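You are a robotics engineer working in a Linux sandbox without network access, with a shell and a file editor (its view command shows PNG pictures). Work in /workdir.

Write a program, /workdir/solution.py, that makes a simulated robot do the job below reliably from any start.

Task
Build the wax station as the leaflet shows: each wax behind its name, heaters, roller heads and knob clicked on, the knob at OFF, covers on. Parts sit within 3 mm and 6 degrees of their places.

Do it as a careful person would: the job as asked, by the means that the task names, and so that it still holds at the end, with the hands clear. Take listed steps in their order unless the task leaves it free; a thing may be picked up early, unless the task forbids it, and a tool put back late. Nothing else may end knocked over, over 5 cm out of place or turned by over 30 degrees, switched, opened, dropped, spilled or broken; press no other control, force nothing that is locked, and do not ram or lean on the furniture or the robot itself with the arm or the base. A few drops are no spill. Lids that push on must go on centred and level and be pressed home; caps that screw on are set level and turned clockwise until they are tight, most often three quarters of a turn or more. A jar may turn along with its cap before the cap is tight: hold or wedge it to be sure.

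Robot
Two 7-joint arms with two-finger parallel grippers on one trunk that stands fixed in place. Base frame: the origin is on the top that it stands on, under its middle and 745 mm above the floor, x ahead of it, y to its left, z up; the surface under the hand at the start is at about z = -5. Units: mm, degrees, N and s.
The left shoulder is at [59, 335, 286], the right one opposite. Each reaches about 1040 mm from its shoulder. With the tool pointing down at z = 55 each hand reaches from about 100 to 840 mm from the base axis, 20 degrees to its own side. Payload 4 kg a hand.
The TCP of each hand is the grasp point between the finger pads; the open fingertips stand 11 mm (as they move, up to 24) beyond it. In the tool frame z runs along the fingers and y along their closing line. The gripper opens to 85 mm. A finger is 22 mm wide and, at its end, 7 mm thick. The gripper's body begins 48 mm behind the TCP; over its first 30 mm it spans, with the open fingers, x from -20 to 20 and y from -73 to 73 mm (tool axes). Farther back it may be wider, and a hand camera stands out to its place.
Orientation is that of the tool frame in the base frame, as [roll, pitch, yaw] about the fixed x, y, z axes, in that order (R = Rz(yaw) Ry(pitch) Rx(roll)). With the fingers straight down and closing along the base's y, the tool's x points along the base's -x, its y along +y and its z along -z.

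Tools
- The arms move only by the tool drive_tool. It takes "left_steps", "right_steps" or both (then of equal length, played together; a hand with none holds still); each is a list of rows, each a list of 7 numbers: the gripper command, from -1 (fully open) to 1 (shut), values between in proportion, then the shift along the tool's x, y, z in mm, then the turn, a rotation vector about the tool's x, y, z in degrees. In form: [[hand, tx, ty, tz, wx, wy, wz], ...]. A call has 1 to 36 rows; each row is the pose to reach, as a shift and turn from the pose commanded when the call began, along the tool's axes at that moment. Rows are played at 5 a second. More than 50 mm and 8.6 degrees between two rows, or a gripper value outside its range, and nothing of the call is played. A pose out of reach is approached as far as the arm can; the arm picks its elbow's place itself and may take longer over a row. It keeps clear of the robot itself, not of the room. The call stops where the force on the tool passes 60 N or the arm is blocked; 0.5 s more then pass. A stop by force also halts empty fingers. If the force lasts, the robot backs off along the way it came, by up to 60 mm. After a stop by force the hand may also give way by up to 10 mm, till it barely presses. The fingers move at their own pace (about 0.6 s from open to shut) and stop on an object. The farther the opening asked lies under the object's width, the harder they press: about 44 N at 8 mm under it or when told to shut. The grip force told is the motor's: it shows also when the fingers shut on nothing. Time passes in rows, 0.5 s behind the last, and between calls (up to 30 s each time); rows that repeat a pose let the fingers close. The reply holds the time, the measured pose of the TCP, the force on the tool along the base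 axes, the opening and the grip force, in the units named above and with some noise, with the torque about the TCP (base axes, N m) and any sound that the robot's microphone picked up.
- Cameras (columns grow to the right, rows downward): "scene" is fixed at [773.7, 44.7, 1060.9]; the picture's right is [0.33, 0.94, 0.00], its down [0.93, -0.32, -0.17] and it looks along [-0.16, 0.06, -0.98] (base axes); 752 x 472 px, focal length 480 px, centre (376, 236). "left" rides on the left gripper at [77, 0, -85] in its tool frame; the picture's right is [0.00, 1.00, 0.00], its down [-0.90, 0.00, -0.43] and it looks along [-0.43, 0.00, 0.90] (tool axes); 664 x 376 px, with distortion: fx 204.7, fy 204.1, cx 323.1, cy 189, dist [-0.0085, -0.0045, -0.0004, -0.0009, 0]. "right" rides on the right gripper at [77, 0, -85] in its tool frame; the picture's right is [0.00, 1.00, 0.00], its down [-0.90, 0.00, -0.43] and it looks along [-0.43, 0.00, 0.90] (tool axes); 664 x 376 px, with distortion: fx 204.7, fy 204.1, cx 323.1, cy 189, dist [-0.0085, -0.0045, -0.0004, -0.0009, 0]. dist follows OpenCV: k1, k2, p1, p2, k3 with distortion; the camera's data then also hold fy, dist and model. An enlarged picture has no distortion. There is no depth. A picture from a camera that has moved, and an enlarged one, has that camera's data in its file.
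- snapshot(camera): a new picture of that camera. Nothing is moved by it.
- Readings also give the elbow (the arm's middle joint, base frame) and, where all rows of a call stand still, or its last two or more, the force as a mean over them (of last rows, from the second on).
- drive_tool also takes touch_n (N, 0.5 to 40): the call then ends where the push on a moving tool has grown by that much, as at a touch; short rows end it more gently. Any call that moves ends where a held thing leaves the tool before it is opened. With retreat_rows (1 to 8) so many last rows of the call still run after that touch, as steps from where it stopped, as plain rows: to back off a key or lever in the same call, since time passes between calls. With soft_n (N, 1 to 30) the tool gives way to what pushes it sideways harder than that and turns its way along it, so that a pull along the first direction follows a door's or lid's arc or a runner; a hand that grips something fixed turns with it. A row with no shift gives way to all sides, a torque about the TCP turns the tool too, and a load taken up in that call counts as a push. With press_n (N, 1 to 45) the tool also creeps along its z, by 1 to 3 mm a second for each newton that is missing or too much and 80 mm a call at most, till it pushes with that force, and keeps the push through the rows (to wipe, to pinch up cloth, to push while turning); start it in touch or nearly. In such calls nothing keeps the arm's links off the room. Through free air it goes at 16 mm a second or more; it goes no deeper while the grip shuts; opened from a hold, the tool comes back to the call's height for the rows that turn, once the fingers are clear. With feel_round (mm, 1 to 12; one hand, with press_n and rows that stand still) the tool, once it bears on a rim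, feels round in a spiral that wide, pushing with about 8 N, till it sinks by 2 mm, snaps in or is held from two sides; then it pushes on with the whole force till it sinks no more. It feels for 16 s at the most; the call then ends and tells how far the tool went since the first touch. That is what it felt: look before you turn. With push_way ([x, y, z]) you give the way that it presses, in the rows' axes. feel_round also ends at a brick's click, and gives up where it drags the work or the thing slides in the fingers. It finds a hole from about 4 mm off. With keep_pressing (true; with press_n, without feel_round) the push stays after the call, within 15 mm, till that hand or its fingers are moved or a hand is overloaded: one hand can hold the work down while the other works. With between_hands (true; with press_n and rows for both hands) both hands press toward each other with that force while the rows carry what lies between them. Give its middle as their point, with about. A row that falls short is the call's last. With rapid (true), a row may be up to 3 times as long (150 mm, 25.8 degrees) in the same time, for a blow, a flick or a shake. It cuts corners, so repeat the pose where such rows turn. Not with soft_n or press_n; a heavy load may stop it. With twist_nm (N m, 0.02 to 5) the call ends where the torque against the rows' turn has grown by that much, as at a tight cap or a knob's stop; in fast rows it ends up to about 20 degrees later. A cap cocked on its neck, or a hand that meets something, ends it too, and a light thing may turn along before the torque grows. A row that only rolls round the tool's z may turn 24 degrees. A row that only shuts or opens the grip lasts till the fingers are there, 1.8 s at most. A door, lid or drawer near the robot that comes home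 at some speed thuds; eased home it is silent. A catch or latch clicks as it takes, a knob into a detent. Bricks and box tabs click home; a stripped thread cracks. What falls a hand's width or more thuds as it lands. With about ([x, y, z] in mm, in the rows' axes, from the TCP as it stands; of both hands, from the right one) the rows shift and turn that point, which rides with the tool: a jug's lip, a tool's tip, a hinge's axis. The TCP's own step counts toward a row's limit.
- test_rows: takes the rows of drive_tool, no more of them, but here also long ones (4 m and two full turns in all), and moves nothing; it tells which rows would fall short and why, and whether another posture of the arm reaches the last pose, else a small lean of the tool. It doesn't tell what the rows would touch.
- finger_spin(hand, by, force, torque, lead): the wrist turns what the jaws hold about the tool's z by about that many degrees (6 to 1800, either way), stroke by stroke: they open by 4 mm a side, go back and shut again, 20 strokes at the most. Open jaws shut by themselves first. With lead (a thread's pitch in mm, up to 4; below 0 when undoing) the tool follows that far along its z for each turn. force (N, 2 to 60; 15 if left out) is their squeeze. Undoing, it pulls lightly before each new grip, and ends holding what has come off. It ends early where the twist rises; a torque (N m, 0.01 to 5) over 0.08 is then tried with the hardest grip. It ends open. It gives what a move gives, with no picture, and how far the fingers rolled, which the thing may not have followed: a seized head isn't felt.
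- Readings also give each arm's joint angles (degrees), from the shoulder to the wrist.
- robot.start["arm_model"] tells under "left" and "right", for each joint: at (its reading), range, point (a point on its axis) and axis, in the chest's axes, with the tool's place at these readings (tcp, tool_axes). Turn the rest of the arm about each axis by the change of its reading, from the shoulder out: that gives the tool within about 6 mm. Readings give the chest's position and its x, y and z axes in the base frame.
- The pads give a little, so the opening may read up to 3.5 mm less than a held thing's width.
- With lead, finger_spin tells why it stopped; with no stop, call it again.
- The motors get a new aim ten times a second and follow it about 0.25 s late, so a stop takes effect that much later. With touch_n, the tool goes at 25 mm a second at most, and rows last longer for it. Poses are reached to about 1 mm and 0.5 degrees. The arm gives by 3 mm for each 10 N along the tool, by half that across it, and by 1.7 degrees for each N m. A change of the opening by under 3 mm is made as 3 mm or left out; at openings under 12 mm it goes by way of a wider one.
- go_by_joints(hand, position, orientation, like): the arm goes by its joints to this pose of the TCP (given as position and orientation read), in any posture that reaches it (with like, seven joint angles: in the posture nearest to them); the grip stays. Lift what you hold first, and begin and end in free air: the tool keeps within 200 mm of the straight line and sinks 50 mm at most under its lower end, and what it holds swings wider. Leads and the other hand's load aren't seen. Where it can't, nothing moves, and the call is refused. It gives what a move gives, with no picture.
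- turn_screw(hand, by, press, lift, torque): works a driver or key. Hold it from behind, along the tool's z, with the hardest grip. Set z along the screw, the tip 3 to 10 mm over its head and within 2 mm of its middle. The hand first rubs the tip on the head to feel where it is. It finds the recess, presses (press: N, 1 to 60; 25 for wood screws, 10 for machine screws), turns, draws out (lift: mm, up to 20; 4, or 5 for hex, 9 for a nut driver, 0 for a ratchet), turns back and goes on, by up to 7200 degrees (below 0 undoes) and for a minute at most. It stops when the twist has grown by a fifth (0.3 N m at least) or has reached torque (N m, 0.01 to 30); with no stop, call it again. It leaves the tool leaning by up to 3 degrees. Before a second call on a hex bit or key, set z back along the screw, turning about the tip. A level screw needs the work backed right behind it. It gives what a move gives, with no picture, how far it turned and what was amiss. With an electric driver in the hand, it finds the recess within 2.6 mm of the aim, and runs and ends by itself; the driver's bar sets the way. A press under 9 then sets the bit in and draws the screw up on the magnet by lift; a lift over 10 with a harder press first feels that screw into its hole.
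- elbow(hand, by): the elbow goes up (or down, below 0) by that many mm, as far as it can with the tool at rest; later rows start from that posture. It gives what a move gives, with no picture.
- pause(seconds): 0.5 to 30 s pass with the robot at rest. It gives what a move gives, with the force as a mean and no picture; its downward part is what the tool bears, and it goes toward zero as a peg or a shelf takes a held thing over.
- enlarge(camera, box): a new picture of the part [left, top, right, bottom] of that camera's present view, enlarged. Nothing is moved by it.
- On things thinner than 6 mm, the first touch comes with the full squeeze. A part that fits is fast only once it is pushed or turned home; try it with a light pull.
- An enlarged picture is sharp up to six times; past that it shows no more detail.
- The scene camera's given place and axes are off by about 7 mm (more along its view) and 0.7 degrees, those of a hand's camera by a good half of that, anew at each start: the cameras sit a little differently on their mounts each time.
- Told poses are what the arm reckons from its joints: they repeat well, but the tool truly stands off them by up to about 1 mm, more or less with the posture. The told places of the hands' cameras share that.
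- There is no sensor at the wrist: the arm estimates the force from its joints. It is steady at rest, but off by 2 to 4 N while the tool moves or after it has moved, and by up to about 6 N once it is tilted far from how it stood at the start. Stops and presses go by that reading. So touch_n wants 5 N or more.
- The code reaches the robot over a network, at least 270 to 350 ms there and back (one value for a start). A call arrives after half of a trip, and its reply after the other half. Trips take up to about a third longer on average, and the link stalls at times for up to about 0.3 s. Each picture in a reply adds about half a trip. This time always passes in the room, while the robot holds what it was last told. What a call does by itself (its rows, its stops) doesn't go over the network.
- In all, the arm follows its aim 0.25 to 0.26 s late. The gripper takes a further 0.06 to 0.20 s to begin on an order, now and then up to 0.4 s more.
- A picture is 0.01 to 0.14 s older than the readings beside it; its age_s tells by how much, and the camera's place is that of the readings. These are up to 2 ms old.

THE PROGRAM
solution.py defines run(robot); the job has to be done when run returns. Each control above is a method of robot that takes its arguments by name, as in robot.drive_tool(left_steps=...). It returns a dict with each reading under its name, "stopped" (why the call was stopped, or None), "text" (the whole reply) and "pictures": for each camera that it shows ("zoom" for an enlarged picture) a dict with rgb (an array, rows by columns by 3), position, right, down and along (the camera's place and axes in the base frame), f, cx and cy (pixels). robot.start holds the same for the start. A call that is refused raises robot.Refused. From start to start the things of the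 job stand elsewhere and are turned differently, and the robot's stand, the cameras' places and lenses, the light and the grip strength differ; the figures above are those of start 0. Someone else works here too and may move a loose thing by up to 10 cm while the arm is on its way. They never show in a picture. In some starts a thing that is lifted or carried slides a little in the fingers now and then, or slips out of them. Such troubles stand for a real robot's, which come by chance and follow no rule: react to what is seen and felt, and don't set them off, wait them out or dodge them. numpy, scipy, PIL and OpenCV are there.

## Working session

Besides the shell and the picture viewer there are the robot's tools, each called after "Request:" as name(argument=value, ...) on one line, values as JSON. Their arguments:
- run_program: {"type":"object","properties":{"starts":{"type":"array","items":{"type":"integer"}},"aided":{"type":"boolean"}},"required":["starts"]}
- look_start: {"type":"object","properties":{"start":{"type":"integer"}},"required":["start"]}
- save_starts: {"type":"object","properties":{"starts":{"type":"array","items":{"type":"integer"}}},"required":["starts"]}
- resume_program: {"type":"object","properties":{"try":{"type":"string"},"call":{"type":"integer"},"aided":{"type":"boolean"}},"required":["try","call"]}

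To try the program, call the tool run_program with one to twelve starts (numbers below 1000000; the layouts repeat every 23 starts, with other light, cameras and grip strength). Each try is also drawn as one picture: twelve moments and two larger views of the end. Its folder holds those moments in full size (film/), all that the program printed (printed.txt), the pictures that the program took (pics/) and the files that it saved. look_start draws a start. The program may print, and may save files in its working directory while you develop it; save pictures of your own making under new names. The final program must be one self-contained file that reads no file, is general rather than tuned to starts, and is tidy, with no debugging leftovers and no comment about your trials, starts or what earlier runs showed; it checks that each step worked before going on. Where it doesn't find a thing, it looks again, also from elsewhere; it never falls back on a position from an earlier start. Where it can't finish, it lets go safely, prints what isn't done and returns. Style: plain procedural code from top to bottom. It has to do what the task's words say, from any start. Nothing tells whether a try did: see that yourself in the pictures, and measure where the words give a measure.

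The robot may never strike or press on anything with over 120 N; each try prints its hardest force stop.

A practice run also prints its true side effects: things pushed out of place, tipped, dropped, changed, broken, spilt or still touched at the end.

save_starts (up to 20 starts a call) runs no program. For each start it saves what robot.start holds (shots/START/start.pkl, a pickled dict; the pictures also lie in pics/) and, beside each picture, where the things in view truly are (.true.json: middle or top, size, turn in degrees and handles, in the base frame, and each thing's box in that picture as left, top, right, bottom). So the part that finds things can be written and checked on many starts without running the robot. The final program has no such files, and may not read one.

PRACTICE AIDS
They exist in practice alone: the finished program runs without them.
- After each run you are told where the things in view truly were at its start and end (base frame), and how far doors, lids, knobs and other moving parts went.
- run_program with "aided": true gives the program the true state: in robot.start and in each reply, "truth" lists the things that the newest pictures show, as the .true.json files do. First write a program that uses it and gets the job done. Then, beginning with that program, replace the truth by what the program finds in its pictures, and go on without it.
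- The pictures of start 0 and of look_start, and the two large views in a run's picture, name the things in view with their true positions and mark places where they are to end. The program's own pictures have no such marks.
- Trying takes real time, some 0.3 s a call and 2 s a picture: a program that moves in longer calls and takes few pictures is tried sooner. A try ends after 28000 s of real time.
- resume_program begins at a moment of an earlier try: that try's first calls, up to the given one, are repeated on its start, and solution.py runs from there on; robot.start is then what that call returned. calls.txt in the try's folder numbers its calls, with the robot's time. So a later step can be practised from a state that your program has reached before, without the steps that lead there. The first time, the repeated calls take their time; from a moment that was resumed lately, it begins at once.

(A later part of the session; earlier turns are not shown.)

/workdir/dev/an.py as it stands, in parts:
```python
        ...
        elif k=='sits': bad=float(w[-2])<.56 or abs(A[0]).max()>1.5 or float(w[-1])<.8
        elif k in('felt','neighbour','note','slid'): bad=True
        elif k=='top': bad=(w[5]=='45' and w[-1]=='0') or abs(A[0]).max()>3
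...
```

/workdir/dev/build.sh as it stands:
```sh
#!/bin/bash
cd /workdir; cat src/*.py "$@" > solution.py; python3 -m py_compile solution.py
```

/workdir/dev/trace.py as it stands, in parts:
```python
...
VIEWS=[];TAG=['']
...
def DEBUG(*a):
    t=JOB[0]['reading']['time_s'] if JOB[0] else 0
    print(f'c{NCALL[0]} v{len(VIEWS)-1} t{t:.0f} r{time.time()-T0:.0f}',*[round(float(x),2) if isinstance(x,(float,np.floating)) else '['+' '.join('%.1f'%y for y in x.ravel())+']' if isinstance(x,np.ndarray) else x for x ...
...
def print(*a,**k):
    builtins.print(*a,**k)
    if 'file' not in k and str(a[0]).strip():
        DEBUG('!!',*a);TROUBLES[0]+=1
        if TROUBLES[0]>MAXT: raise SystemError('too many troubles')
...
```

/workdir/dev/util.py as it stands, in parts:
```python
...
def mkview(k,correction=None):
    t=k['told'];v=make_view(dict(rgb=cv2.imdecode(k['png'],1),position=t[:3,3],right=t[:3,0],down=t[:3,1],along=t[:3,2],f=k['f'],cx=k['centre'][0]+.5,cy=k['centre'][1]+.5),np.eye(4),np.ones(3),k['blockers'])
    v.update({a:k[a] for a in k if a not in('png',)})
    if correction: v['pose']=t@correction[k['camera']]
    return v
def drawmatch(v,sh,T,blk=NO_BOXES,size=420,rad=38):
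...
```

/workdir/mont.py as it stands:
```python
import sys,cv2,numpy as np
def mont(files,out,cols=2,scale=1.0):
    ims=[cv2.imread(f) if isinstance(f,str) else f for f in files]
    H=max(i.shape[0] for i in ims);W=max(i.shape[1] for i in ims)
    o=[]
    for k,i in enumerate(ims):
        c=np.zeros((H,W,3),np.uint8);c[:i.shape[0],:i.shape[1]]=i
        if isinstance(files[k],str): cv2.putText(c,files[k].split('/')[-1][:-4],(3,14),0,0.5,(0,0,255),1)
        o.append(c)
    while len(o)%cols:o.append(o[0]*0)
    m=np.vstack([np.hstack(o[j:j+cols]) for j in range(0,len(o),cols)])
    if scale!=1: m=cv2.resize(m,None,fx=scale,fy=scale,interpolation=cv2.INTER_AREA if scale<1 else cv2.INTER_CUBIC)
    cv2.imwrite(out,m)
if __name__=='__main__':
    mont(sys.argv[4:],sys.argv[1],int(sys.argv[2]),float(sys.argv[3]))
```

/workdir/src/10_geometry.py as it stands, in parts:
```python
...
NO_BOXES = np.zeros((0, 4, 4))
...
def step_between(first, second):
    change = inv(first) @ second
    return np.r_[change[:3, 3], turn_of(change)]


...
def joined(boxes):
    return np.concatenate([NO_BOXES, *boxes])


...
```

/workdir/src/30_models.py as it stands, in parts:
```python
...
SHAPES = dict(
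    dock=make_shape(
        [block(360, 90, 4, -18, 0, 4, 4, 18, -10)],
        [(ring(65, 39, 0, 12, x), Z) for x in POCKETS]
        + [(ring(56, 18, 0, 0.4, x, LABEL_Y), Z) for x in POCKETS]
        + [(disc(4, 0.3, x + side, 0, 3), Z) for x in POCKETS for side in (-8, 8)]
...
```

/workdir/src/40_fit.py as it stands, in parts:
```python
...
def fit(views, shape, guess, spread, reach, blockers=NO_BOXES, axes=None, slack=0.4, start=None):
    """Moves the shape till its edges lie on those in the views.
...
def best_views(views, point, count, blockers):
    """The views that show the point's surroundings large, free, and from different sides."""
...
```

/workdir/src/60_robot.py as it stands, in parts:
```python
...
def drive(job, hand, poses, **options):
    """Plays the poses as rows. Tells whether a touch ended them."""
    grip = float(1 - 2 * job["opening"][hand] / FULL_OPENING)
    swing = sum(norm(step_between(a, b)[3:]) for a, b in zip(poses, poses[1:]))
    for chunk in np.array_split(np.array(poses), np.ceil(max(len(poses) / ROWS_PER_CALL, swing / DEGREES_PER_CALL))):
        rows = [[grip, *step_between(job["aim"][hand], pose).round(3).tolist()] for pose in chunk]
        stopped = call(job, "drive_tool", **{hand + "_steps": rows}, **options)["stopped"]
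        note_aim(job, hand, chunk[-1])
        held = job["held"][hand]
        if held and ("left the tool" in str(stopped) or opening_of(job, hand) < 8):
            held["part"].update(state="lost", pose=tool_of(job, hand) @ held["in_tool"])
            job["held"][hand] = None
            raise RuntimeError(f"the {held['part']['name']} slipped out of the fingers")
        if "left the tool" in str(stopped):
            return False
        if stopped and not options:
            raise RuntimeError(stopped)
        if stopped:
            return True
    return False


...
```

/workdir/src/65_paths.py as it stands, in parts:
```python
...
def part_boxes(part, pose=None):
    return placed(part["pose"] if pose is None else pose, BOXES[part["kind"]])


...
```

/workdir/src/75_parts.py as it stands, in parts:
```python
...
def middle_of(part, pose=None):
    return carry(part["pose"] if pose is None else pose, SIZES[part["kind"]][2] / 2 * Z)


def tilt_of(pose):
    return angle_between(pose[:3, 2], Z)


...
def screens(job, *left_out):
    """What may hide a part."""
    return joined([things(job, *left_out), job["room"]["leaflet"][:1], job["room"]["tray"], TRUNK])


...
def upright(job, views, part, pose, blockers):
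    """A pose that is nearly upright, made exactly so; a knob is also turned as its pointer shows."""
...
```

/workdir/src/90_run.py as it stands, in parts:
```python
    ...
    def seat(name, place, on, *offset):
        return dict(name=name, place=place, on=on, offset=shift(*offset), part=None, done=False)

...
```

Request:
run_program(starts=[0,4,11,14,16,18])

```text
start 0: the program ran to its end; ended at 1004 s after 517 calls; force stops 0; side effects: none; picture: runs/022_start0/film.png
truly, at the start (base frame, mm): honey wax cartridge middle [374.0, 308.0, 59.0], turned 1.0 degrees; roller cover middle [580.0, 304.0, 34.0], turned 97.0 degrees; rose wax cartridge middle [452.0, 382.0, 59.0], turned -116.0 degrees; roller cover middle [570.0, 396.0, 34.0], turned 97.0 degrees; aloe wax cartridge middle [294.0, 335.0, 51.0], turned -48.0 degrees; roller cover middle [521.0, 279.0, 34.0], turned 24.0 degrees; azure wax cartridge middle [312.0, 140.0, 7.0], turned -9.0 degrees; roller cover middle [505.0, 388.0, 34.0], turned 97.0 degrees; cartridge heater middle [502.0, -198.0, 45.0], turned 97.0 degrees; roller head middle [636.0, -183.0, 14.0], turned 97.0 degrees; cartridge heater middle [513.0, -289.0, 45.0], turned 97.0 degrees; roller head middle [647.0, -274.0, 14.0], turned 97.0 degrees; cartridge heater middle [428.0, -207.0, 45.0], turned 97.0 degrees; roller head middle [566.0, -200.0, 14.0], turned 15.0 degrees; cartridge heater middle [438.0, -298.0, 45.0], turned 97.0 degrees; roller head middle [579.0, -260.0, 14.0], turned -23.0 degrees
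truly, at the end (base frame, mm): honey wax cartridge middle [520.0, -81.0, 91.0], turned 97.0 degrees; roller cover middle [494.0, 145.0, 139.0], turned 97.0 degrees; rose wax cartridge middle [512.0, -7.0, 91.0], turned -84.0 degrees; roller cover middle [503.0, 69.0, 139.0], turned 97.0 degrees; aloe wax cartridge middle [503.0, 70.0, 91.0], turned 97.0 degrees; roller cover middle [512.0, -8.0, 139.0], turned -84.0 degrees; azure wax cartridge middle [494.0, 144.0, 91.0], turned 97.0 degrees; roller cover middle [520.0, -81.0, 139.0], turned -83.0 degrees; cartridge heater middle [503.0, 69.0, 65.0], turned 97.0 degrees; roller head middle [520.0, -81.0, 151.0], turned 97.0 degrees; cartridge heater middle [520.0, -82.0, 65.0], turned 97.0 degrees; roller head middle [512.0, -7.0, 151.0], turned 96.0 degrees; cartridge heater middle [494.0, 144.0, 65.0], turned 97.0 degrees; roller head middle [503.0, 70.0, 151.0], turned 96.0 degrees; cartridge heater middle [511.0, -7.0, 65.0], turned 97.0 degrees; roller head middle [494.0, 144.0, 151.0], turned -83.0 degrees
Trying again, as the heater slipped out of the fingers.
The wax station is built.

start 4: the program ran to its end; ended at 975 s after 499 calls; force stops 0; side effects: none; picture: runs/022_start4/film.png
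truly, at the start (base frame, mm): honey wax cartridge middle [313.0, 235.0, 52.0], turned -85.0 degrees; roller cover middle [638.0, 182.0, 34.0], turned -135.0 degrees; rose wax cartridge middle [676.0, 113.0, 52.0], turned 158.0 degrees; roller cover middle [626.0, 261.0, 34.0], turned 15.0 degrees; aloe wax cartridge middle [319.0, 320.0, 52.0], turned 98.0 degrees; roller cover middle [553.0, 192.0, 34.0], turned 85.0 degrees; azure wax cartridge middle [597.0, 384.0, 52.0], turned -121.0 degrees; roller cover middle [562.0, 284.0, 34.0], turned 85.0 degrees; cartridge heater middle [439.0, -289.0, 46.0], turned 85.0 degrees; roller head middle [573.0, -302.0, 15.0], turned 85.0 degrees; cartridge heater middle [430.0, -381.0, 46.0], turned 85.0 degrees; roller head middle [580.0, -415.0, 15.0], turned -56.0 degrees; cartridge heater middle [364.0, -283.0, 46.0], turned 85.0 degrees; roller head middle [508.0, -296.0, 15.0], turned 85.0 degrees; cartridge heater middle [335.0, -392.0, 22.0], turned -166.0 degrees; roller head middle [500.0, -387.0, 15.0], turned 85.0 degrees
truly, at the end (base frame, mm): honey wax cartridge middle [480.0, -179.0, 92.0], turned -96.0 degrees; roller cover middle [500.0, 48.0, 140.0], turned 85.0 degrees; rose wax cartridge middle [487.0, -104.0, 92.0], turned 85.0 degrees; roller cover middle [486.0, -104.0, 140.0], turned -95.0 degrees; aloe wax cartridge middle [494.0, -29.0, 92.0], turned 85.0 degrees; roller cover middle [479.0, -179.0, 140.0], turned 84.0 degrees; azure wax cartridge middle [501.0, 48.0, 92.0], turned -95.0 degrees; roller cover middle [494.0, -29.0, 140.0], turned -96.0 degrees; cartridge heater middle [500.0, 48.0, 66.0], turned 85.0 degrees; roller head middle [494.0, -29.0, 153.0], turned 85.0 degrees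; cartridge heater middle [494.0, -28.0, 66.0], turned 85.0 degrees; roller head middle [481.0, -179.0, 153.0], turned 84.0 degrees; cartridge heater middle [487.0, -104.0, 66.0], turned 85.0 degrees; roller head middle [487.0, -104.0, 152.0], turned 85.0 degrees; cartridge heater middle [480.0, -179.0, 66.0], turned 85.0 degrees; roller head middle [501.0, 48.0, 152.0], turned 85.0 degrees
Trying again, as the roller head is not where it was.
The wax station is built.

start 11: the program ran to its end; ended at 1075 s after 545 calls; force stops 0; side effects: none; picture: runs/022_start11/film.png
truly, at the start (base frame, mm): honey wax cartridge middle [236.0, 253.0, 52.0], turned 82.0 degrees; roller cover middle [576.0, 223.0, 35.0], turned 90.0 degrees; rose wax cartridge middle [609.0, 398.0, 52.0], turned 175.0 degrees; roller cover middle [595.0, 308.0, 35.0], turned -77.0 degrees; aloe wax cartridge middle [354.0, 292.0, 60.0], turned 121.0 degrees; roller cover middle [511.0, 223.0, 35.0], turned 90.0 degrees; azure wax cartridge middle [425.0, 335.0, 60.0], turned -15.0 degrees; roller cover middle [511.0, 315.0, 35.0], turned 90.0 degrees; cartridge heater middle [444.0, -267.0, 46.0], turned 90.0 degrees; roller head middle [579.0, -267.0, 15.0], turned 90.0 degrees; cartridge heater middle [444.0, -359.0, 46.0], turned 90.0 degrees; roller head middle [593.0, -338.0, 15.0], turned -102.0 degrees; cartridge heater middle [362.0, -286.0, 23.0], turned -86.0 degrees; roller head middle [514.0, -267.0, 15.0], turned 90.0 degrees; cartridge heater middle [369.0, -360.0, 46.0], turned 90.0 degrees; roller head middle [514.0, -359.0, 15.0], turned 90.0 degrees
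truly, at the end (base frame, mm): honey wax cartridge middle [474.0, -153.0, 92.0], turned 90.0 degrees; roller cover middle [474.0, -2.0, 140.0], turned -89.0 degrees; rose wax cartridge middle [474.0, -78.0, 93.0], turned 90.0 degrees; roller cover middle [472.0, 74.0, 140.0], turned -90.0 degrees; aloe wax cartridge middle [473.0, -2.0, 92.0], turned 90.0 degrees; roller cover middle [474.0, -78.0, 140.0], turned 91.0 degrees; azure wax cartridge middle [472.0, 73.0, 92.0], turned -90.0 degrees; roller cover middle [474.0, -154.0, 140.0], turned -90.0 degrees; cartridge heater middle [473.0, 74.0, 66.0], turned 90.0 degrees; roller head middle [474.0, -78.0, 153.0], turned 90.0 degrees; cartridge heater middle [473.0, -2.0, 66.0], turned 90.0 degrees; roller head middle [474.0, -153.0, 152.0], turned -90.0 degrees; cartridge heater middle [474.0, -154.0, 66.0], turned 90.0 degrees; roller head middle [473.0, -2.0, 152.0], turned 90.0 degrees; cartridge heater middle [473.0, -78.0, 66.0], turned 90.0 degrees; roller head middle [472.0, 73.0, 153.0], turned 90.0 degrees
Trying again, as the aloe wax slipped out of the fingers.
The wax station is built.

start 14: the program ran to its end; ended at 870 s after 447 calls; force stops 0; side effects: none; picture: runs/022_start14/film.png
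truly, at the start (base frame, mm): honey wax cartridge middle [409.0, 517.0, 51.0], turned 164.0 degrees; roller cover middle [694.0, 436.0, 33.0], turned 83.0 degrees; rose wax cartridge middle [544.0, 481.0, 59.0], turned -114.0 degrees; roller cover middle [705.0, 527.0, 33.0], turned 83.0 degrees; aloe wax cartridge middle [408.0, 595.0, 51.0], turned 121.0 degrees; roller cover middle [630.0, 444.0, 33.0], turned 83.0 degrees; azure wax cartridge middle [531.0, 651.0, 51.0], turned -47.0 degrees; roller cover middle [640.0, 535.0, 33.0], turned 83.0 degrees; cartridge heater middle [503.0, -35.0, 45.0], turned 83.0 degrees; roller head middle [637.0, -51.0, 14.0], turned 83.0 degrees; cartridge heater middle [492.0, -126.0, 45.0], turned 83.0 degrees; roller head middle [633.0, -128.0, 14.0], turned 72.0 degrees; cartridge heater middle [429.0, -26.0, 45.0], turned 83.0 degrees; roller head middle [580.0, -25.0, 14.0], turned 55.0 degrees; cartridge heater middle [418.0, -117.0, 45.0], turned 83.0 degrees; roller head middle [562.0, -134.0, 14.0], turned 83.0 degrees
truly, at the end (base frame, mm): honey wax cartridge middle [547.0, 74.0, 91.0], turned 84.0 degrees; roller cover middle [565.0, 225.0, 138.0], turned 83.0 degrees; rose wax cartridge middle [557.0, 149.0, 91.0], turned -97.0 degrees; roller cover middle [573.0, 300.0, 138.0], turned 83.0 degrees; aloe wax cartridge middle [564.0, 225.0, 91.0], turned 83.0 degrees; roller cover middle [547.0, 73.0, 138.0], turned -96.0 degrees; azure wax cartridge middle [574.0, 300.0, 91.0], turned -97.0 degrees; roller cover middle [556.0, 150.0, 138.0], turned 83.0 degrees; cartridge heater middle [556.0, 149.0, 65.0], turned 83.0 degrees; roller head middle [556.0, 149.0, 151.0], turned 83.0 degrees; cartridge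 heater middle [547.0, 74.0, 65.0], turned 84.0 degrees; roller head middle [547.0, 74.0, 151.0], turned 84.0 degrees; cartridge heater middle [574.0, 300.0, 65.0], turned 83.0 degrees; roller head middle [574.0, 300.0, 151.0], turned 83.0 degrees; cartridge heater middle [565.0, 225.0, 65.0], turned 83.0 degrees; roller head middle [564.0, 225.0, 151.0], turned 83.0 degrees
The wax station is built.

start 16: the program ran to its end; ended at 835 s after 432 calls; force stops 0; side effects: none; picture: runs/022_start16/film.png
truly, at the start (base frame, mm): honey wax cartridge middle [418.0, 73.0, 62.0], turned 107.0 degrees; roller cover middle [650.0, -29.0, 36.0], turned 95.0 degrees; rose wax cartridge middle [564.0, 172.0, 54.0], turned -164.0 degrees; roller cover middle [641.0, 63.0, 36.0], turned 95.0 degrees; aloe wax cartridge middle [312.0, -62.0, 54.0], turned 68.0 degrees; roller cover middle [585.0, -35.0, 36.0], turned 95.0 degrees; azure wax cartridge middle [343.0, -134.0, 54.0], turned 108.0 degrees; roller cover middle [576.0, 57.0, 36.0], turned 95.0 degrees; cartridge heater middle [562.0, -529.0, 48.0], turned 95.0 degrees; roller head middle [696.0, -517.0, 17.0], turned 95.0 degrees; cartridge heater middle [571.0, -621.0, 48.0], turned 95.0 degrees; roller head middle [705.0, -608.0, 17.0], turned 95.0 degrees; cartridge heater middle [487.0, -537.0, 48.0], turned 95.0 degrees; roller head middle [616.0, -505.0, 17.0], turned 94.0 degrees; cartridge heater middle [496.0, -628.0, 48.0], turned 95.0 degrees; roller head middle [640.0, -614.0, 17.0], turned 95.0 degrees
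truly, at the end (base frame, mm): honey wax cartridge middle [583.0, -414.0, 94.0], turned 95.0 degrees; roller cover middle [569.0, -263.0, 141.0], turned 95.0 degrees; rose wax cartridge middle [576.0, -339.0, 94.0], turned -85.0 degrees; roller cover middle [561.0, -187.0, 141.0], turned 96.0 degrees; aloe wax cartridge middle [568.0, -262.0, 94.0], turned 95.0 degrees; roller cover middle [583.0, -413.0, 141.0], turned -84.0 degrees; azure wax cartridge middle [561.0, -187.0, 94.0], turned 95.0 degrees; roller cover middle [575.0, -338.0, 141.0], turned 95.0 degrees; cartridge heater middle [575.0, -338.0, 68.0], turned 95.0 degrees; roller head middle [569.0, -262.0, 154.0], turned 96.0 degrees; cartridge heater middle [582.0, -414.0, 68.0], turned 95.0 degrees; roller head middle [583.0, -414.0, 154.0], turned 95.0 degrees; cartridge heater middle [561.0, -187.0, 68.0], turned 95.0 degrees; roller head middle [576.0, -339.0, 154.0], turned 96.0 degrees; cartridge heater middle [568.0, -263.0, 68.0], turned 95.0 degrees; roller head middle [561.0, -187.0, 154.0], turned 95.0 degrees
The wax station is built.

start 18: the program ran to its end; ended at 1003 s after 515 calls; force stops 0; side effects: none; picture: runs/022_start18/film.png
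truly, at the start (base frame, mm): honey wax cartridge middle [283.0, 256.0, 50.0], turned 55.0 degrees; roller cover middle [588.0, 165.0, 33.0], turned 84.0 degrees; rose wax cartridge middle [542.0, 398.0, 9.0], turned 149.0 degrees; roller cover middle [590.0, 278.0, 33.0], turned 84.0 degrees; aloe wax cartridge middle [393.0, 223.0, 58.0], turned 78.0 degrees; roller cover middle [524.0, 172.0, 33.0], turned 84.0 degrees; azure wax cartridge middle [593.0, 88.0, 58.0], turned -13.0 degrees; roller cover middle [533.0, 264.0, 33.0], turned 84.0 degrees; cartridge heater middle [402.0, -308.0, 44.0], turned 84.0 degrees; roller head middle [537.0, -322.0, 13.0], turned 84.0 degrees; cartridge heater middle [393.0, -399.0, 44.0], turned 84.0 degrees; roller head middle [527.0, -413.0, 13.0], turned 84.0 degrees; cartridge heater middle [328.0, -300.0, 44.0], turned 84.0 degrees; roller head middle [480.0, -302.0, 13.0], turned 169.0 degrees; cartridge heater middle [318.0, -391.0, 44.0], turned 84.0 degrees; roller head middle [467.0, -385.0, 13.0], turned -40.0 degrees
truly, at the end (base frame, mm): honey wax cartridge middle [445.0, -198.0, 90.0], turned 84.0 degrees; roller cover middle [453.0, -123.0, 138.0], turned 84.0 degrees; rose wax cartridge middle [453.0, -122.0, 90.0], turned 84.0 degrees; roller cover middle [469.0, 28.0, 138.0], turned -96.0 degrees; aloe wax cartridge middle [461.0, -48.0, 90.0], turned 84.0 degrees; roller cover middle [446.0, -199.0, 138.0], turned 84.0 degrees; azure wax cartridge middle [469.0, 29.0, 90.0], turned -96.0 degrees; roller cover middle [461.0, -47.0, 138.0], turned 83.0 degrees; cartridge heater middle [469.0, 28.0, 64.0], turned 84.0 degrees; roller head middle [461.0, -48.0, 150.0], turned 84.0 degrees; cartridge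 heater middle [461.0, -47.0, 64.0], turned 84.0 degrees; roller head middle [453.0, -122.0, 150.0], turned 84.0 degrees; cartridge heater middle [453.0, -123.0, 64.0], turned 84.0 degrees; roller head middle [470.0, 29.0, 150.0], turned 83.0 degrees; cartridge heater middle [445.0, -198.0, 64.0], turned 84.0 degrees; roller head middle [445.0, -198.0, 150.0], turned -96.0 degrees
Trying again, as something was moved.
The wax station is built.
```

```bash
cd /workdir; sed -i "s/elif k in('felt','neighbour','note','slid'): bad=True/elif k=='slid': bad=abs(A[0]).max()>1.2 or A[1].max()<4.8\n        elif k in('felt','neighbour','note'): bad=True/" dev/an.py; python3 dev/an.py 022 | awk '/^==/{n=0} {if(n++<30)print}'; cat runs/022_start0/printed.txt | head; ls runs/022_start0 runs/022_start0/film | head -50 | tr '\n' ' '
```

```text
== 022_start0 
c97 v27 t217 check knob [0.0 -0.1 -0.3 0.0 0.0 -3.6] 0.85
c107 v30 t236 slid knob [0.1 0.0 0.1 0.0 -0.0 0.4] [4.6 3.8 3.6 1.2 2.3 1.2]
c152 v39 t318 !! the heater slipped out of the fingers.
c163 v44 t335 heater 0 [444.4 -266.3 44.2] 0.14 1.17 0.95
c196 v53 t395 slid heater [-0.7 0.1 -8.6 0.1 0.1 -0.2] [2.7 7.7 7.5 6.2 6.2 6.2]
c198 v54 t397 slid heater [-0.8 0.1 -8.6 0.1 0.0 -0.2] [3.5 7.6 7.4 6.1 6.1 6.1]
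c219 v59 t433 touch [0.2 0.0 -3.9 0.1 -0.1 0.0]
c284 v75 t565 slid aloe wax [-1.5 -0.3 -5.9 -0.0 0.4 0.2] [4.5 5.7 5.1 5.2 5.2 5.1]
c286 v76 t567 slid aloe wax [-1.2 -0.4 -6.1 -0.1 0.6 0.1] [3.8 5.1 5.4 3.6 4.4 4.6]
c292 v77 t578 PLAN move azure wax left 173.48 [56, 70] 19 [-46.7 -46.7 -80.9] [193.3 100.3 -19.6 0.0 0.0 60.0]
c334 v87 t672 touch [0.1 0.3 10.1 0.2 -0.0 -0.1]
c335 v87 t676 felt [-0.3 -0.4 -1.8 0.2 -0.0 0.1]
c444 v113 t872 touch [0.4 0.0 -1.9 0.1 -0.1 -0.2]
c448 v114 t877 sits cover [1.9 0.1 -0.1 -0.0 0.0 0.6] 0.86 1.0
c464 v119 t908 touch [0.3 0.0 -1.7 -0.1 -0.0 -0.1]
c468 v120 t914 sits cover [-1.7 0.1 0.1 -0.0 0.0 0.0] 0.6 1.0
c497 v130 t963 slid cover [-0.4 -0.2 -1.8 0.1 0.1 -0.1] [6.5 5.7 5.4 4.1 5.0 4.6]
c499 v131 t966 slid cover [-0.4 -0.1 -1.8 0.1 0.1 -0.3] [6.3 6.1 5.1 3.8 4.6 4.2]
c517 v136 t1004 !! The wax station is built.
== 022_start11 
c191 v46 t385 PLAN move heater left 47.44 [84, 84] 30 [-69.3 -69.3 -69.3] [-274.3 74.9 -0.4 69.2 69.3 69.3]
c211 v51 t430 PLAN move heater right 117.74 [84, 84] 30 [-46.7 -46.7 -80.9] [-281.8 74.8 -19.6 -0.0 0.0 -89.9]
c228 v55 t471 slid heater [0.1 -3.0 -0.8 -0.3 0.1 0.0] [6.0 6.8 6.6 6.5 5.8 5.8]
c292 v72 t590 touch [0.5 0.0 64.8 -0.2 0.1 0.1]
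c293 v72 t599 felt [0.2 0.1 -1.0 0.2 0.1 -0.3]
c337 v82 t690 !! the aloe wax slipped out of the fingers.
c347 v87 t704 aloe wax 0 [378.1 234.0 59.3] 0.23 0.98 0.78
c545 v141 t1075 !! The wax station is built.
== 022_start14 
c205 v55 t414 slid honey wax [-0.1 -0.1 -11.5 -0.1 -0.0 -0.0] [3.6 3.1 5.4 4.0 3.7 4.1]
c207 v56 t417 slid honey wax [0.0 -0.0 -11.8 -0.0 -0.0 0.0] [4.0 2.7 5.2 3.9 3.3 2.8]
c374 v99 t737 slid cover [-2.7 0.1 -6.0 0.0 0.1 0.0] [3.2 5.9 5.2 3.9 4.8 5.1]
c376 v100 t739 slid cover [-2.5 0.3 -5.9 -0.1 0.0 -0.0] [3.7 5.8 5.4 4.4 4.0 4.1]
c377 v100 t744 touch [-0.9 0.1 -1.7 0.1 -0.0 0.2]
c382 v101 t751 sits cover [-2.0 0.7 0.1 -0.0 -0.0 -0.2] 0.6 1.0
c419 v113 t819 sits cover [-0.4 -0.9 0.0 0.0 -0.0 -0.9] 0.55 1.0
c447 v123 t870 !! The wax station is built.
== 022_start16 
c359 v99 t703 slid cover [-0.0 0.1 -5.7 0.1 0.3 -0.2] [5.7 7.2 6.4 5.2 5.1 4.9]
c361 v100 t705 slid cover [0.0 0.1 -5.9 0.0 0.3 -0.1] [6.1 6.3 5.3 4.3 4.7 4.7]
c432 v123 t835 !! The wax station is built.
== 022_start18 
c168 v42 t343 neighbour roller head 0.4 [-1.1 0.1 -0.0]
c168 v42 t343 !! something was moved.
c182 v47 t373 roller head 0 [536.8 -320.7 13.3] 0.06 1.08 0.84
c244 v62 t497 touch [0.3 0.3 24.8 0.3 0.1 -0.0]
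c245 v62 t502 felt [-0.2 -0.6 0.2 0.1 -0.0 -0.1]
c299 v75 t607 PLAN move rose wax left 127.75 [70, 70] 19 [-46.7 -46.7 -80.9] [368.2 50.0 -19.6 0.0 -0.0 -90.0]
c482 v124 t935 sits cover [0.1 -1.1 0.1 -0.0 -0.0 -1.7] 0.64 1.0
c515 v134 t1002 !! The wax station is built.
== 022_start4 
c175 v46 t350 PLAN move heater right 143.36 [84, 84] 30 [-35.2 35.2 84.9] [-281.8 49.8 -19.9 0.0 -0.0 -89.9]
c305 v82 t617 check roller head [0.0 0.0 -0.0 0.0 -0.0 0.0] 0.01
c305 v82 t617 !! the roller head is not where it was.
c315 v87 t632 roller head 0 [446.2 -340.6 14.7] 0.1 1.0 0.76
c499 v135 t975 !! The wax station is built.
Trying again, as the heater slipped out of the fingers.
The wax station is built.
runs/022_start0: calls.txt debug.txt film film.png log.pkl mycalls.txt pics printed.txt solution.py state121.pkl state143.pkl state163.pkl state185.pkl state205.pkl state225.pkl state247.pkl state266.pkl state292.pkl state321.pkl state340.pkl state364.pkl state386.pkl state406.pkl state427.pkl state448.pkl state468.pkl state486.pkl state93.pkl  runs/022_start0/film: 00_0s.png 01_26s.png 02_68s.png 03_107s.png 04_153s.png 05_236s.png 06_330s.png 07_456s.png 08_598s.png 09_741s.png 10_867s.png 11_1004s.png 
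```

View /workdir/runs/022_start11/film.png

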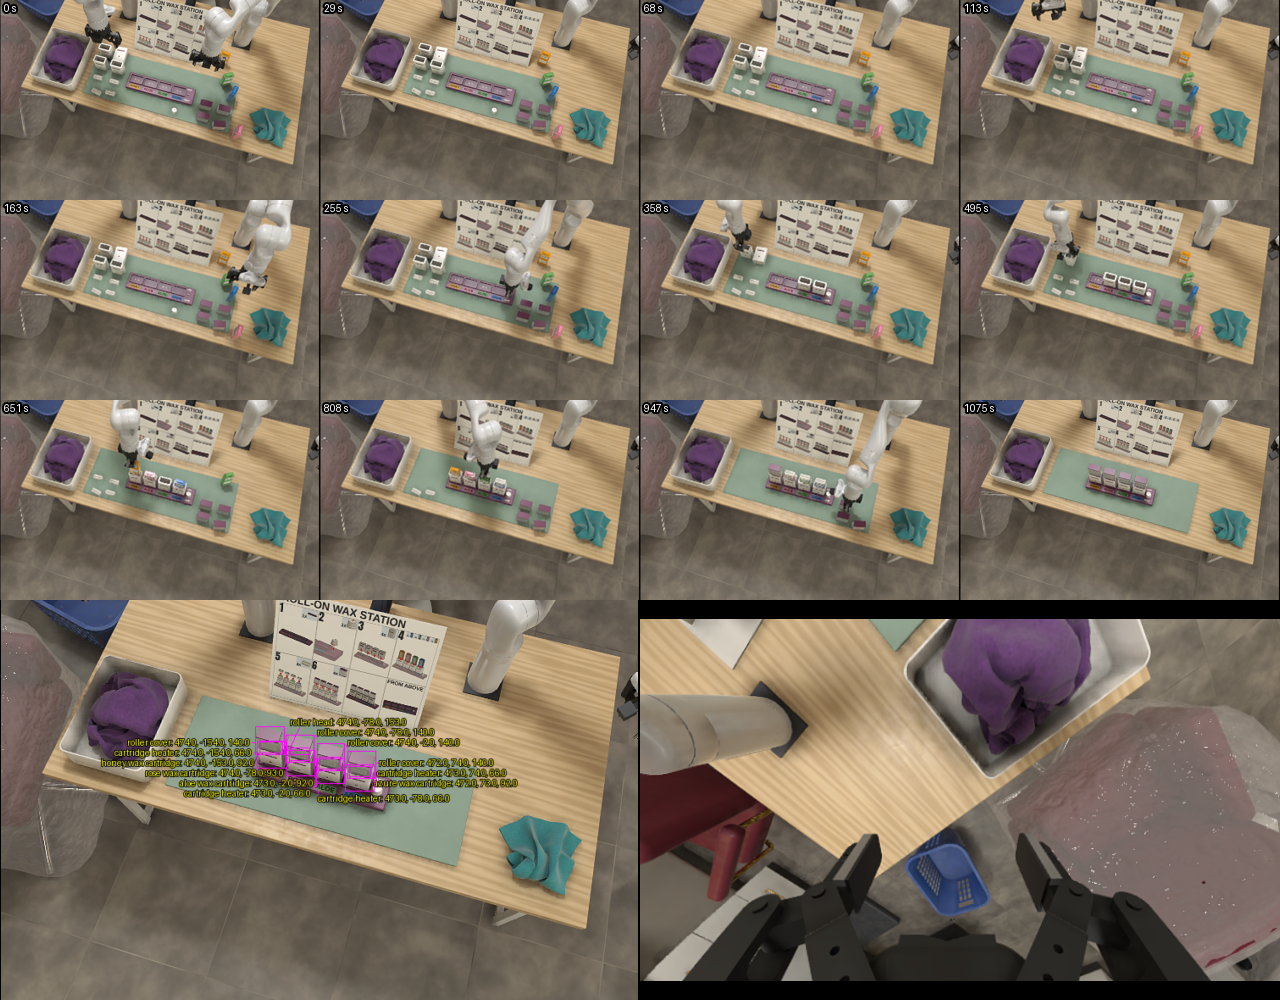

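```bash
cd /workdir && cat > dev/m_knob.py <<'EOF'
exec(open('/workdir/dev/util.py').read())
ims=[]
for d in sys.argv[1:]:
    L=pickle.load(open(d+'/log.pkl','rb'));job=L['job'];seat=job['steps'][0][0];knob=seat['part']
    if knob is None: continue
    K=[k for k in L['views'] if pickle.loads(k['state'])['steps'][0][0]['done']]
    V=[]
    for k in K:
        J=pickle.loads(k['state']);kn=J['steps'][0][0]['part'];v=mkview(k)
        held=joined([part_boxes(H['part'],k['tool']@H['in_tool']) for h,H in J['held'].items() if H and h==k['camera']])
        v['blockers']=joined([v['blockers'],screens(J,kn),held]);v['dock']=J['dock']['pose'];V.append(v)
    near=best_views(V,middle_of(knob)+10*Z,3,NO_BOXES);out=[]
    for v in near:
        D,q=fit([v],SHAPES['dock'],v['dock'],(2,2,1,.02,.02,.5),3,part_boxes(knob),slack=.05);g=D@seat['offset']
        p,s=upright(job,[v],knob,g,NO_BOXES);out.append('%s %.2f'%(step_between(g,p)[[0,1,2,5]].round(1),s))
    if near: ims.append(drawmatch(near[0],SHAPES['knob'],near[0]['dock']@seat['offset'],NO_BOXES,220,45))
    txt=open(d+'/debug.txt').read().split('PLAN fit heater')[0]
    print(d[5:],*out,[l.split(' ',4)[4] for l in txt.splitlines() if 'press' in l][-1:])
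ims+=[ims[0]*0]*(-len(ims)%6)
cv2.imwrite('pics/d.png',np.vstack([np.hstack(ims[i:i+6]) for i in range(0,len(ims),6)]))
EOF
python3 dev/m_knob.py runs/021* runs/022*
```

```text
021_start10 [ 0.4 -0.1  0.  -0.2] 0.66 [-0.  -0.2  0.   0.3] 0.68 [ 0.4 -0.1  0.1 -2.3] 0.78 ['top press 30 [0.1 -0.8 0.2 0.1 0.0 -0.0] 1']
021_start12 [ 0.2 -0.4 -0.1  0.7] 0.76 [ 0.3 -0.3  0.  -2.5] 0.87 [ 0.1 -0.3 -0.2 -0.6] 0.77 ['top press 45 [-0.3 0.4 0.7 0.0 0.1 -0.1] 1']
021_start15 [ 0.2 -0.5 -0.1 -1.6] 0.86 [ 0.3  0.1 -0.1 -0.3] 0.74 [ 0.5 -0.1 -0.1 -6.2] 0.79 ['top press 30 [0.5 0.1 -0.1 0.2 0.0 -0.2] 1']
021_start3 [ 0.2 -0.3 -0.3  0.5] 0.82 [-0.2 -0.4 -0.1  1.3] 0.68 [ 0.7 -0.2  0.1 -2.4] 0.72 ['top press 45 [0.3 0.4 0.6 -0.0 -0.3 0.1] 1']
021_start43 [ 0.1 -0.1 -0.1  0.2] 0.86 [ 0.1 -0.5 -0.2 -0.1] 0.79 [ 0.3 -0.4 -0.1 -3. ] 0.78 ['top press 30 [-0.1 -0.3 0.3 -0.1 0.1 0.0] 1']
021_start8 [ 0.3 -0.6 -0.  -0.5] 0.76 [ 0.5  0.2  0.  -0.8] 0.67 [ 0.3 -0.1  0.  -2.9] 0.81 ['top press 30 [-0.0 -0.2 -0.1 0.2 0.0 0.1] 1']
022_start0 [-0.  -0.2 -0.2  1.4] 0.72 [ 0.1  0.  -0.  -0.3] 0.85 [   0.8   -1.2    0.7 -141.2] 0.82 ['top press 45 [0.5 0.5 0.3 -0.3 -0.0 0.0] 1']
022_start11 [ 0.4 -0.3 -0.1 -0.8] 0.81 [ 0.2 -0.6 -0.1  0.6] 0.74 [ 0.3 -0.   0.  -6.3] 0.79 ['top press 30 [-0.5 0.0 -0.1 0.2 0.0 -0.0] 1']
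022_start14 [ 0.1 -0.3 -0.2  0.1] 0.75 [ 0.2 -0.  -0.1 -2. ] 0.83 [-0.8 -0.2 -0.  -3.1] 0.78 ['top press 45 [0.1 -1.1 -0.2 -0.2 0.0 0.0] 1']
022_start16 [ 0.1 -0.2 -0.1  0.4] 0.81 [ 0.2 -0.1 -0.1 -0.8] 0.76 [ 0.1  0.7 -0.1 -3. ] 0.87 ['top press 45 [0.2 -1.2 0.3 0.4 -0.1 -0.2] 1']
022_start18 [ 0.4 -0.2 -0.  -0.8] 0.92 [ 0.2  0.1 -0.1  0. ] 0.76 [ 0.4 -0.5 -0.  -0.6] 0.80 ['top press 30 [-0.3 0.1 -0.1 0.1 -0.1 -0.1] 1']
022_start4 [ 0.2 -0.1 -0.1  1.4] 0.62 [-0.2 -0.1 -0.1 -3.3] 0.76 [-0.2 -0.1 -0.1 -0.2] 0.69 ['top press 30 [-0.1 -0.1 1.0 0.2 0.0 -0.1] 1']
```

View /workdir/pics/d.png

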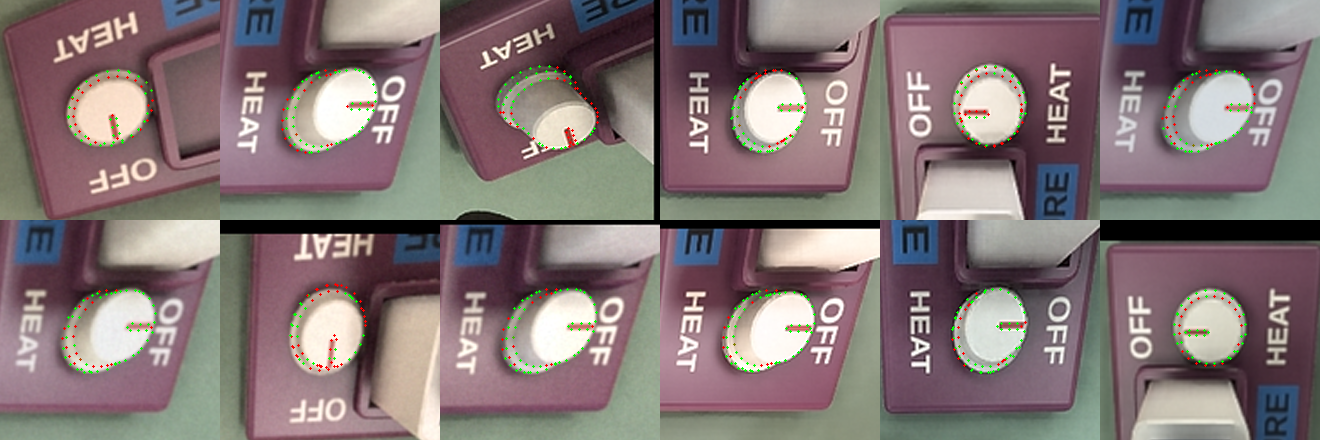

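```bash
cd /workdir && for d in runs/01[2-7]* runs/02[12]*; do grep -B2 -H "left the tool" $d/mycalls.txt 2>/dev/null | grep drive_tool | sed 's/runs.//; s/.mycalls.txt//; s/ F .* w / w /; s/ j \[[^]]*\]//; s/drive_tool//' | cut -c1-150; done; sed -i "s/out.append('%s %.2f'%(/out.append('v%d %s %.2f'%(v['n'],/" dev/m_knob.py; python3 dev/m_knob.py runs/022_start0
```

```text
012_start2-174 356.8  right 6 {'touch_n': 7.0} [491.0, -112.9, 133.9] [180.0, 0.2, -96.1] w 24.0 {'stopped': "stopped in row 6 (right hand): the force
012_start2-175 358.6  right 5 {'press_n': 30, 'push_way': [0.0029, -0.0021, 1.0]} [491.2, -113.0, 132.8] [179.9, 0.2, -96.0] w 25.1 {'heard': 'snap'}
012_start2:176 360.4  right 3 {} [493.8, -113.3, 133.1] [-179.6, 0.1, -96.2] w 24.3 {'stopped': 'stopped in row 3 (right hand): the held thing left th
013_start2-186 372.3  right 2 {} [358.4, -381.7, 79.7] [-179.9, -0.3, -96.1] w 38.1 
013_start2-187 373.9  right 4 {'touch_n': 10} [358.8, -381.5, 91.6] [-179.9, -0.3, -96.1] w 38.1 
013_start2:188 376.4  right 12 {} [445.7, -246.0, 170.8] [180.0, -0.4, -96.1] w 20.0 {'stopped': 'stopped in row 9 (right hand): the held thing left t
015_start6-179 367.2  right 22 {} [508.4, -215.4, 92.4] [-179.9, -59.8, 128.8] w 54.4 
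015_start6:180 367.9  right 2 {} [508.6, -215.7, 91.6] [-180.0, -59.7, 128.7] w 46.1 {'stopped': 'stopped in row 1 (right hand): the held thing left t
015_start6-236 475.6  right 4 {'touch_n': 10} [322.3, -94.6, 120.9] [179.9, 0.1, 58.8] w 24.1 
015_start6:238 479.2  right 16 {} [488.0, -133.1, 221.6] [179.9, -0.2, 101.9] w 6.1 {'stopped': 'stopped in row 11 (right hand): the held thing left t
017_start21-213 427.2  right 4 {'touch_n': 10} [404.4, -61.1, 40.9] [-179.8, 29.8, 94.7] w 64.0 
017_start21:214 428.7  right 17 {} [404.1, -61.1, 79.5] [178.5, 30.3, 92.4] w 45.9 {'stopped': 'stopped in row 4 (right hand): the held thing left the
022_start0-151 316.0  right 4 {'touch_n': 10} [439.5, -297.9, 92.1] [179.9, 0.0, -83.7] w 38.1 
022_start0:152 318.2  right 19 {} [450.4, -228.6, 195.2] [-180.0, -0.3, -83.8] w 20.1 {'stopped': 'stopped in row 8 (right hand): the held thing left 
022_start11-336 687.3  left 4 {'touch_n': 10} [358.7, 286.7, 124.5] [-179.7, 8.0, -58.9] w 24.0 
022_start11:337 689.7  left 18 {} [395.3, 190.2, 219.8] [-179.6, 7.8, -68.6] w 6.4 {'stopped': 'stopped in row 8 (left hand): the held thing left the 
022_start0 v127 [-0.  -0.2 -0.2  1.4] 0.72 v66 [ 0.1  0.  -0.  -0.3] 0.85 v81 [   0.8   -1.2    0.7 -141.2] 0.82 ['top press 45 [0.5 0.5 0.3 -0.3 -0.0 0.0] 1']
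```

```bash
cd /workdir && cat > dev/x_drop.py <<'EOF'
# drop test: opens the fingers during some carries
MAXT=60;PDROP=dict(knob=.7,heater=.35,wax=.5,head=.6,cover=.6);RNG=[None];DROPS={}
_call2=call;_go_to=go_to;ARMED=[False];TRUTH={}
def go_to(job,hand,goal):
    if RNG[0] is None: RNG[0]=np.random.default_rng(int(abs(sum(job['robot'].start['left_position'])*10)))
    H=job['held'][hand]
    ARMED[0]=bool(H) and DROPS.get(id(H['part']),0)<1+(H['part']['kind']=='knob') and RNG[0].random()<PDROP[H['part']['kind']]
    try: _go_to(job,hand,goal)
    finally: ARMED[0]=False
def call(job,control,**kw):
    h='left' if 'left_steps' in kw else 'right'
    if ARMED[0] and control=='drive_tool' and len(kw[h+'_steps'])>5 and job['held'][h]:
        ARMED[0]=False;p=job['held'][h]['part'];DROPS[id(p)]=DROPS.get(id(p),0)+1
        R=kw[h+'_steps'];k=int(RNG[0].integers(1,min(len(R)-1,12)));g=max(-1,1-2*(job['held'][h]['grasp']['span']+16)/85)
        r=_call2(job,control,**{h+'_steps':R[:k]+[[g,*x[1:]] for x in R[k:k+3]]});DEBUG('note DROP',p['name'],k,len(R))
        return dict(r,stopped='the held thing left the tool')
    r=_call2(job,control,**kw)
    if r.get('truth') is not None and control=='enlarge': TRUTH[len(VIEWS)]=r['truth']
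    return r
_seek_nearby=seek_nearby
def seek_nearby(job,part):
    n=len(VIEWS)
    try: _seek_nearby(job,part)
    finally:
        seen={}
        for i in range(n,len(VIEWS)):
            T=TRUTH.get(i) or []
            for t in (T.get('things',[]) if isinstance(T,dict) else T): seen[tuple(np.round(np.array(t['centre'])/8))]=t
        for t in seen.values():
            if not any(p['name'] in t['name'] and p['state'] in('loose','set') and norm(middle_of(p)-t['centre'])<4 and abs(tilt_of(p['pose'])-t.get('tilt',0))<8 for p in job['parts']):
                DEBUG('note UNMATCHED',t['name'],t['centre'],t.get('tilt'))
EOF
dev/build.sh dev/trace.py dev/x_drop.py; python3 - <<'EOF'
import pickle,glob
for f in sorted(glob.glob('/workdir/runs/00*/log.pkl')):
    L=pickle.load(open(f,'rb'))
    if isinstance(L,list):
        for n,kw,r in L:
            if r.get('truth') is not None: print(f,n,str(r['truth'])[:300]);raise SystemExit
EOF
```

```text
/workdir/runs/004_start19/log.pkl start [{'name': 'honey wax cartridge', 'centre': [330.0, 309.0, 48.0], 'size': [50.0, 24.0, 113.0], 'yaw': 69.0, 'tilt': 0, 'foot_top_z': [-9.0, 104.0]}, {'name': 'roller cover', 'centre': [627.0, 187.0, 30.0], 'size': [58.0, 32.0, 62.0], 'yaw': 86.0, 'tilt': 0, 'foot_top_z': [-1.0, 61.0]}, {'name': 'rose
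```

Request:
run_program(starts=[5,13], aided=true)

```text
start 5: the program ran to its end; ended at 3460 s after 1686 calls; force stops 0; side effects: wax cartridge on the floor; picture: runs/023_start5/film.png
truly, at the start (base frame, mm): honey wax cartridge middle [275.0, 346.0, 47.0], turned 93.0 degrees; roller cover middle [593.0, 280.0, 30.0], turned 92.0 degrees; rose wax cartridge middle [458.0, 276.0, 55.0], turned 92.0 degrees; roller cover middle [590.0, 372.0, 30.0], turned 92.0 degrees; aloe wax cartridge middle [264.0, 268.0, 47.0], turned 113.0 degrees; roller cover middle [527.0, 293.0, 30.0], turned 91.0 degrees; azure wax cartridge middle [657.0, 284.0, 47.0], turned 50.0 degrees; roller cover middle [525.0, 370.0, 30.0], turned 92.0 degrees; cartridge heater middle [472.0, -214.0, 41.0], turned 92.0 degrees; roller head middle [607.0, -210.0, 10.0], turned 92.0 degrees; cartridge heater middle [474.0, -306.0, 41.0], turned 92.0 degrees; roller head middle [609.0, -302.0, 10.0], turned 92.0 degrees; cartridge heater middle [397.0, -216.0, 41.0], turned 92.0 degrees; roller head middle [542.0, -212.0, 10.0], turned 92.0 degrees; cartridge heater middle [399.0, -308.0, 41.0], turned 92.0 degrees; roller head middle [544.0, -304.0, 10.0], turned 92.0 degrees
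truly, at the end (base frame, mm): honey wax cartridge middle [500.0, -99.0, 87.0], turned -88.0 degrees; roller cover middle [496.0, 53.0, 135.0], turned -88.0 degrees; rose wax cartridge middle [498.0, -24.0, 87.0], turned -89.0 degrees; roller cover middle [493.0, 129.0, 135.0], turned -88.0 degrees; aloe wax cartridge middle [495.0, 52.0, 87.0], turned 92.0 degrees; roller cover middle [499.0, -100.0, 135.0], turned 92.0 degrees; azure wax cartridge middle [839.0, 322.0, -737.0], turned 54.0 degrees; roller cover middle [497.0, -23.0, 135.0], turned 91.0 degrees; cartridge heater middle [493.0, 129.0, 61.0], turned 92.0 degrees; roller head middle [561.0, -197.0, 8.0], turned -83.0 degrees; cartridge heater middle [495.0, 53.0, 61.0], turned -88.0 degrees; roller head middle [498.0, -24.0, 147.0], turned 92.0 degrees; cartridge heater middle [497.0, -23.0, 61.0], turned 91.0 degrees; roller head middle [451.0, -238.0, 8.0], turned 31.0 degrees; cartridge heater middle [499.0, -99.0, 61.0], turned 92.0 degrees; roller head middle [496.0, 52.0, 147.0], turned 92.0 degrees
Trying again, as the knob slipped out of the fingers.
Trying again, as the knob slipped out of the fingers.
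Trying again, as the knob is not where it was.
Trying again, as the heater slipped out of the fingers.
Trying again, as something was moved.
Trying again, as the heater slipped out of the fingers.
Trying again, as something was moved.
Trying again, as the heater slipped out of the fingers.
Trying again, as the heater is not where it was.
Trying again, as the rose wax slipped out of the fingers.
Trying again, as the azure wax slipped out of the fingers.
Trying again, as no azure wax can be taken.
Trying again, as no azure wax can be taken.
Trying again, as no azure wax can be taken.
Trying again, as no azure wax can be taken.
Trying again, as no azure wax can be taken.
Trying again, as no azure wax can be taken.
Trying again, as no azure wax can be taken.
Trying again, as no azure wax can be taken.
Trying again, as no azure wax can be taken.
Trying again, as no azure wax can be taken.
Trying again, as the roller head slipped out of the fingers.
Trying again, as the roller head slipped out of the fingers.
Trying again, as the roller head slipped out of the fingers.
Trying again, as the roller head slipped out of the fingers.
Trying again, as the roller head is not where it was.
Trying again, as the roller head is not where it was.
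Trying again, as the roller head is not where it was.
Trying again, as the roller head is not where it was.
Trying again, as the roller head is not where it was.
Trying again, as the roller head is not where it was.
Trying again, as the roller head is not where it was.
Trying again, as the roller head is not where it was.
Trying again, as the cover slipped out of the fingers.
Trying again, as the cover slipped out of the fingers.
Trying again, as the cover is not on its seat.
Trying again, as the cover is not on its seat.
Trying again, as the cover does not sit squarely in the fingers.
Not done: azure wax at AZURE, roller head at AZURE, roller head at HONEY.

start 13: the program ran to its end; ended at 1122 s after 587 calls; force stops 0; side effects: none; picture: runs/023_start13/film.png
truly, at the start (base frame, mm): honey wax cartridge middle [365.0, 151.0, 58.0], turned -171.0 degrees; roller cover middle [599.0, 175.0, 33.0], turned 93.0 degrees; rose wax cartridge middle [478.0, 298.0, 58.0], turned -66.0 degrees; roller cover middle [595.0, 267.0, 33.0], turned 93.0 degrees; aloe wax cartridge middle [356.0, 296.0, 58.0], turned -88.0 degrees; roller cover middle [523.0, 156.0, 33.0], turned 161.0 degrees; azure wax cartridge middle [596.0, 82.0, 58.0], turned -135.0 degrees; roller cover middle [530.0, 264.0, 33.0], turned 93.0 degrees; cartridge heater middle [487.0, -320.0, 44.0], turned 93.0 degrees; roller head middle [622.0, -314.0, 13.0], turned 93.0 degrees; cartridge heater middle [491.0, -412.0, 44.0], turned 93.0 degrees; roller head middle [626.0, -406.0, 13.0], turned 93.0 degrees; cartridge heater middle [412.0, -324.0, 44.0], turned 93.0 degrees; roller head middle [557.0, -317.0, 13.0], turned 93.0 degrees; cartridge heater middle [416.0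, -416.0, 44.0], turned 93.0 degrees; roller head middle [561.0, -409.0, 13.0], turned 93.0 degrees
truly, at the end (base frame, mm): honey wax cartridge middle [365.0, 152.0, 58.0], turned -171.0 degrees; roller cover middle [502.0, 22.0, 138.0], turned 92.0 degrees; rose wax cartridge middle [509.0, -130.0, 90.0], turned -87.0 degrees; roller cover middle [506.0, -55.0, 138.0], turned 93.0 degrees; aloe wax cartridge middle [506.0, -54.0, 90.0], turned -87.0 degrees; roller cover middle [485.0, 274.0, 18.0], turned -126.0 degrees; azure wax cartridge middle [502.0, 21.0, 90.0], turned -87.0 degrees; roller cover middle [510.0, -130.0, 138.0], turned 93.0 degrees; cartridge heater middle [502.0, 22.0, 64.0], turned 93.0 degrees; roller head middle [506.0, -54.0, 150.0], turned 92.0 degrees; cartridge heater middle [505.0, -54.0, 64.0], turned 93.0 degrees; roller head middle [509.0, -130.0, 150.0], turned 93.0 degrees; cartridge heater middle [509.0, -130.0, 64.0], turned 93.0 degrees; roller head middle [504.0, -232.0, 45.0], turned 146.0 degrees; cartridge heater middle [424.0, -454.0, 21.0], turned -144.0 degrees; roller head middle [503.0, 21.0, 150.0], turned 93.0 degrees
Trying again, as the heater slipped out of the fingers.
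Trying again, as the heater slipped out of the fingers.
Trying again, as no heater can be taken.
Trying again, as no heater can be taken.
Trying again, as no heater can be taken.
Trying again, as no heater can be taken.
Trying again, as no heater can be taken.
Trying again, as no heater can be taken.
Trying again, as no heater can be taken.
Trying again, as no heater can be taken.
Trying again, as no heater can be taken.
Trying again, as no heater can be taken.
Trying again, as the aloe wax slipped out of the fingers.
Trying again, as the roller head is not where it was.
Trying again, as the roller head slipped out of the fingers.
Trying again, as the roller head slipped out of the fingers.
Trying again, as the cover slipped out of the fingers.
Trying again, as the cover slipped out of the fingers.
Trying again, as the cover slipped out of the fingers.
Not done: heater at HONEY, honey wax at HONEY, roller head at HONEY, cover at HONEY.
```

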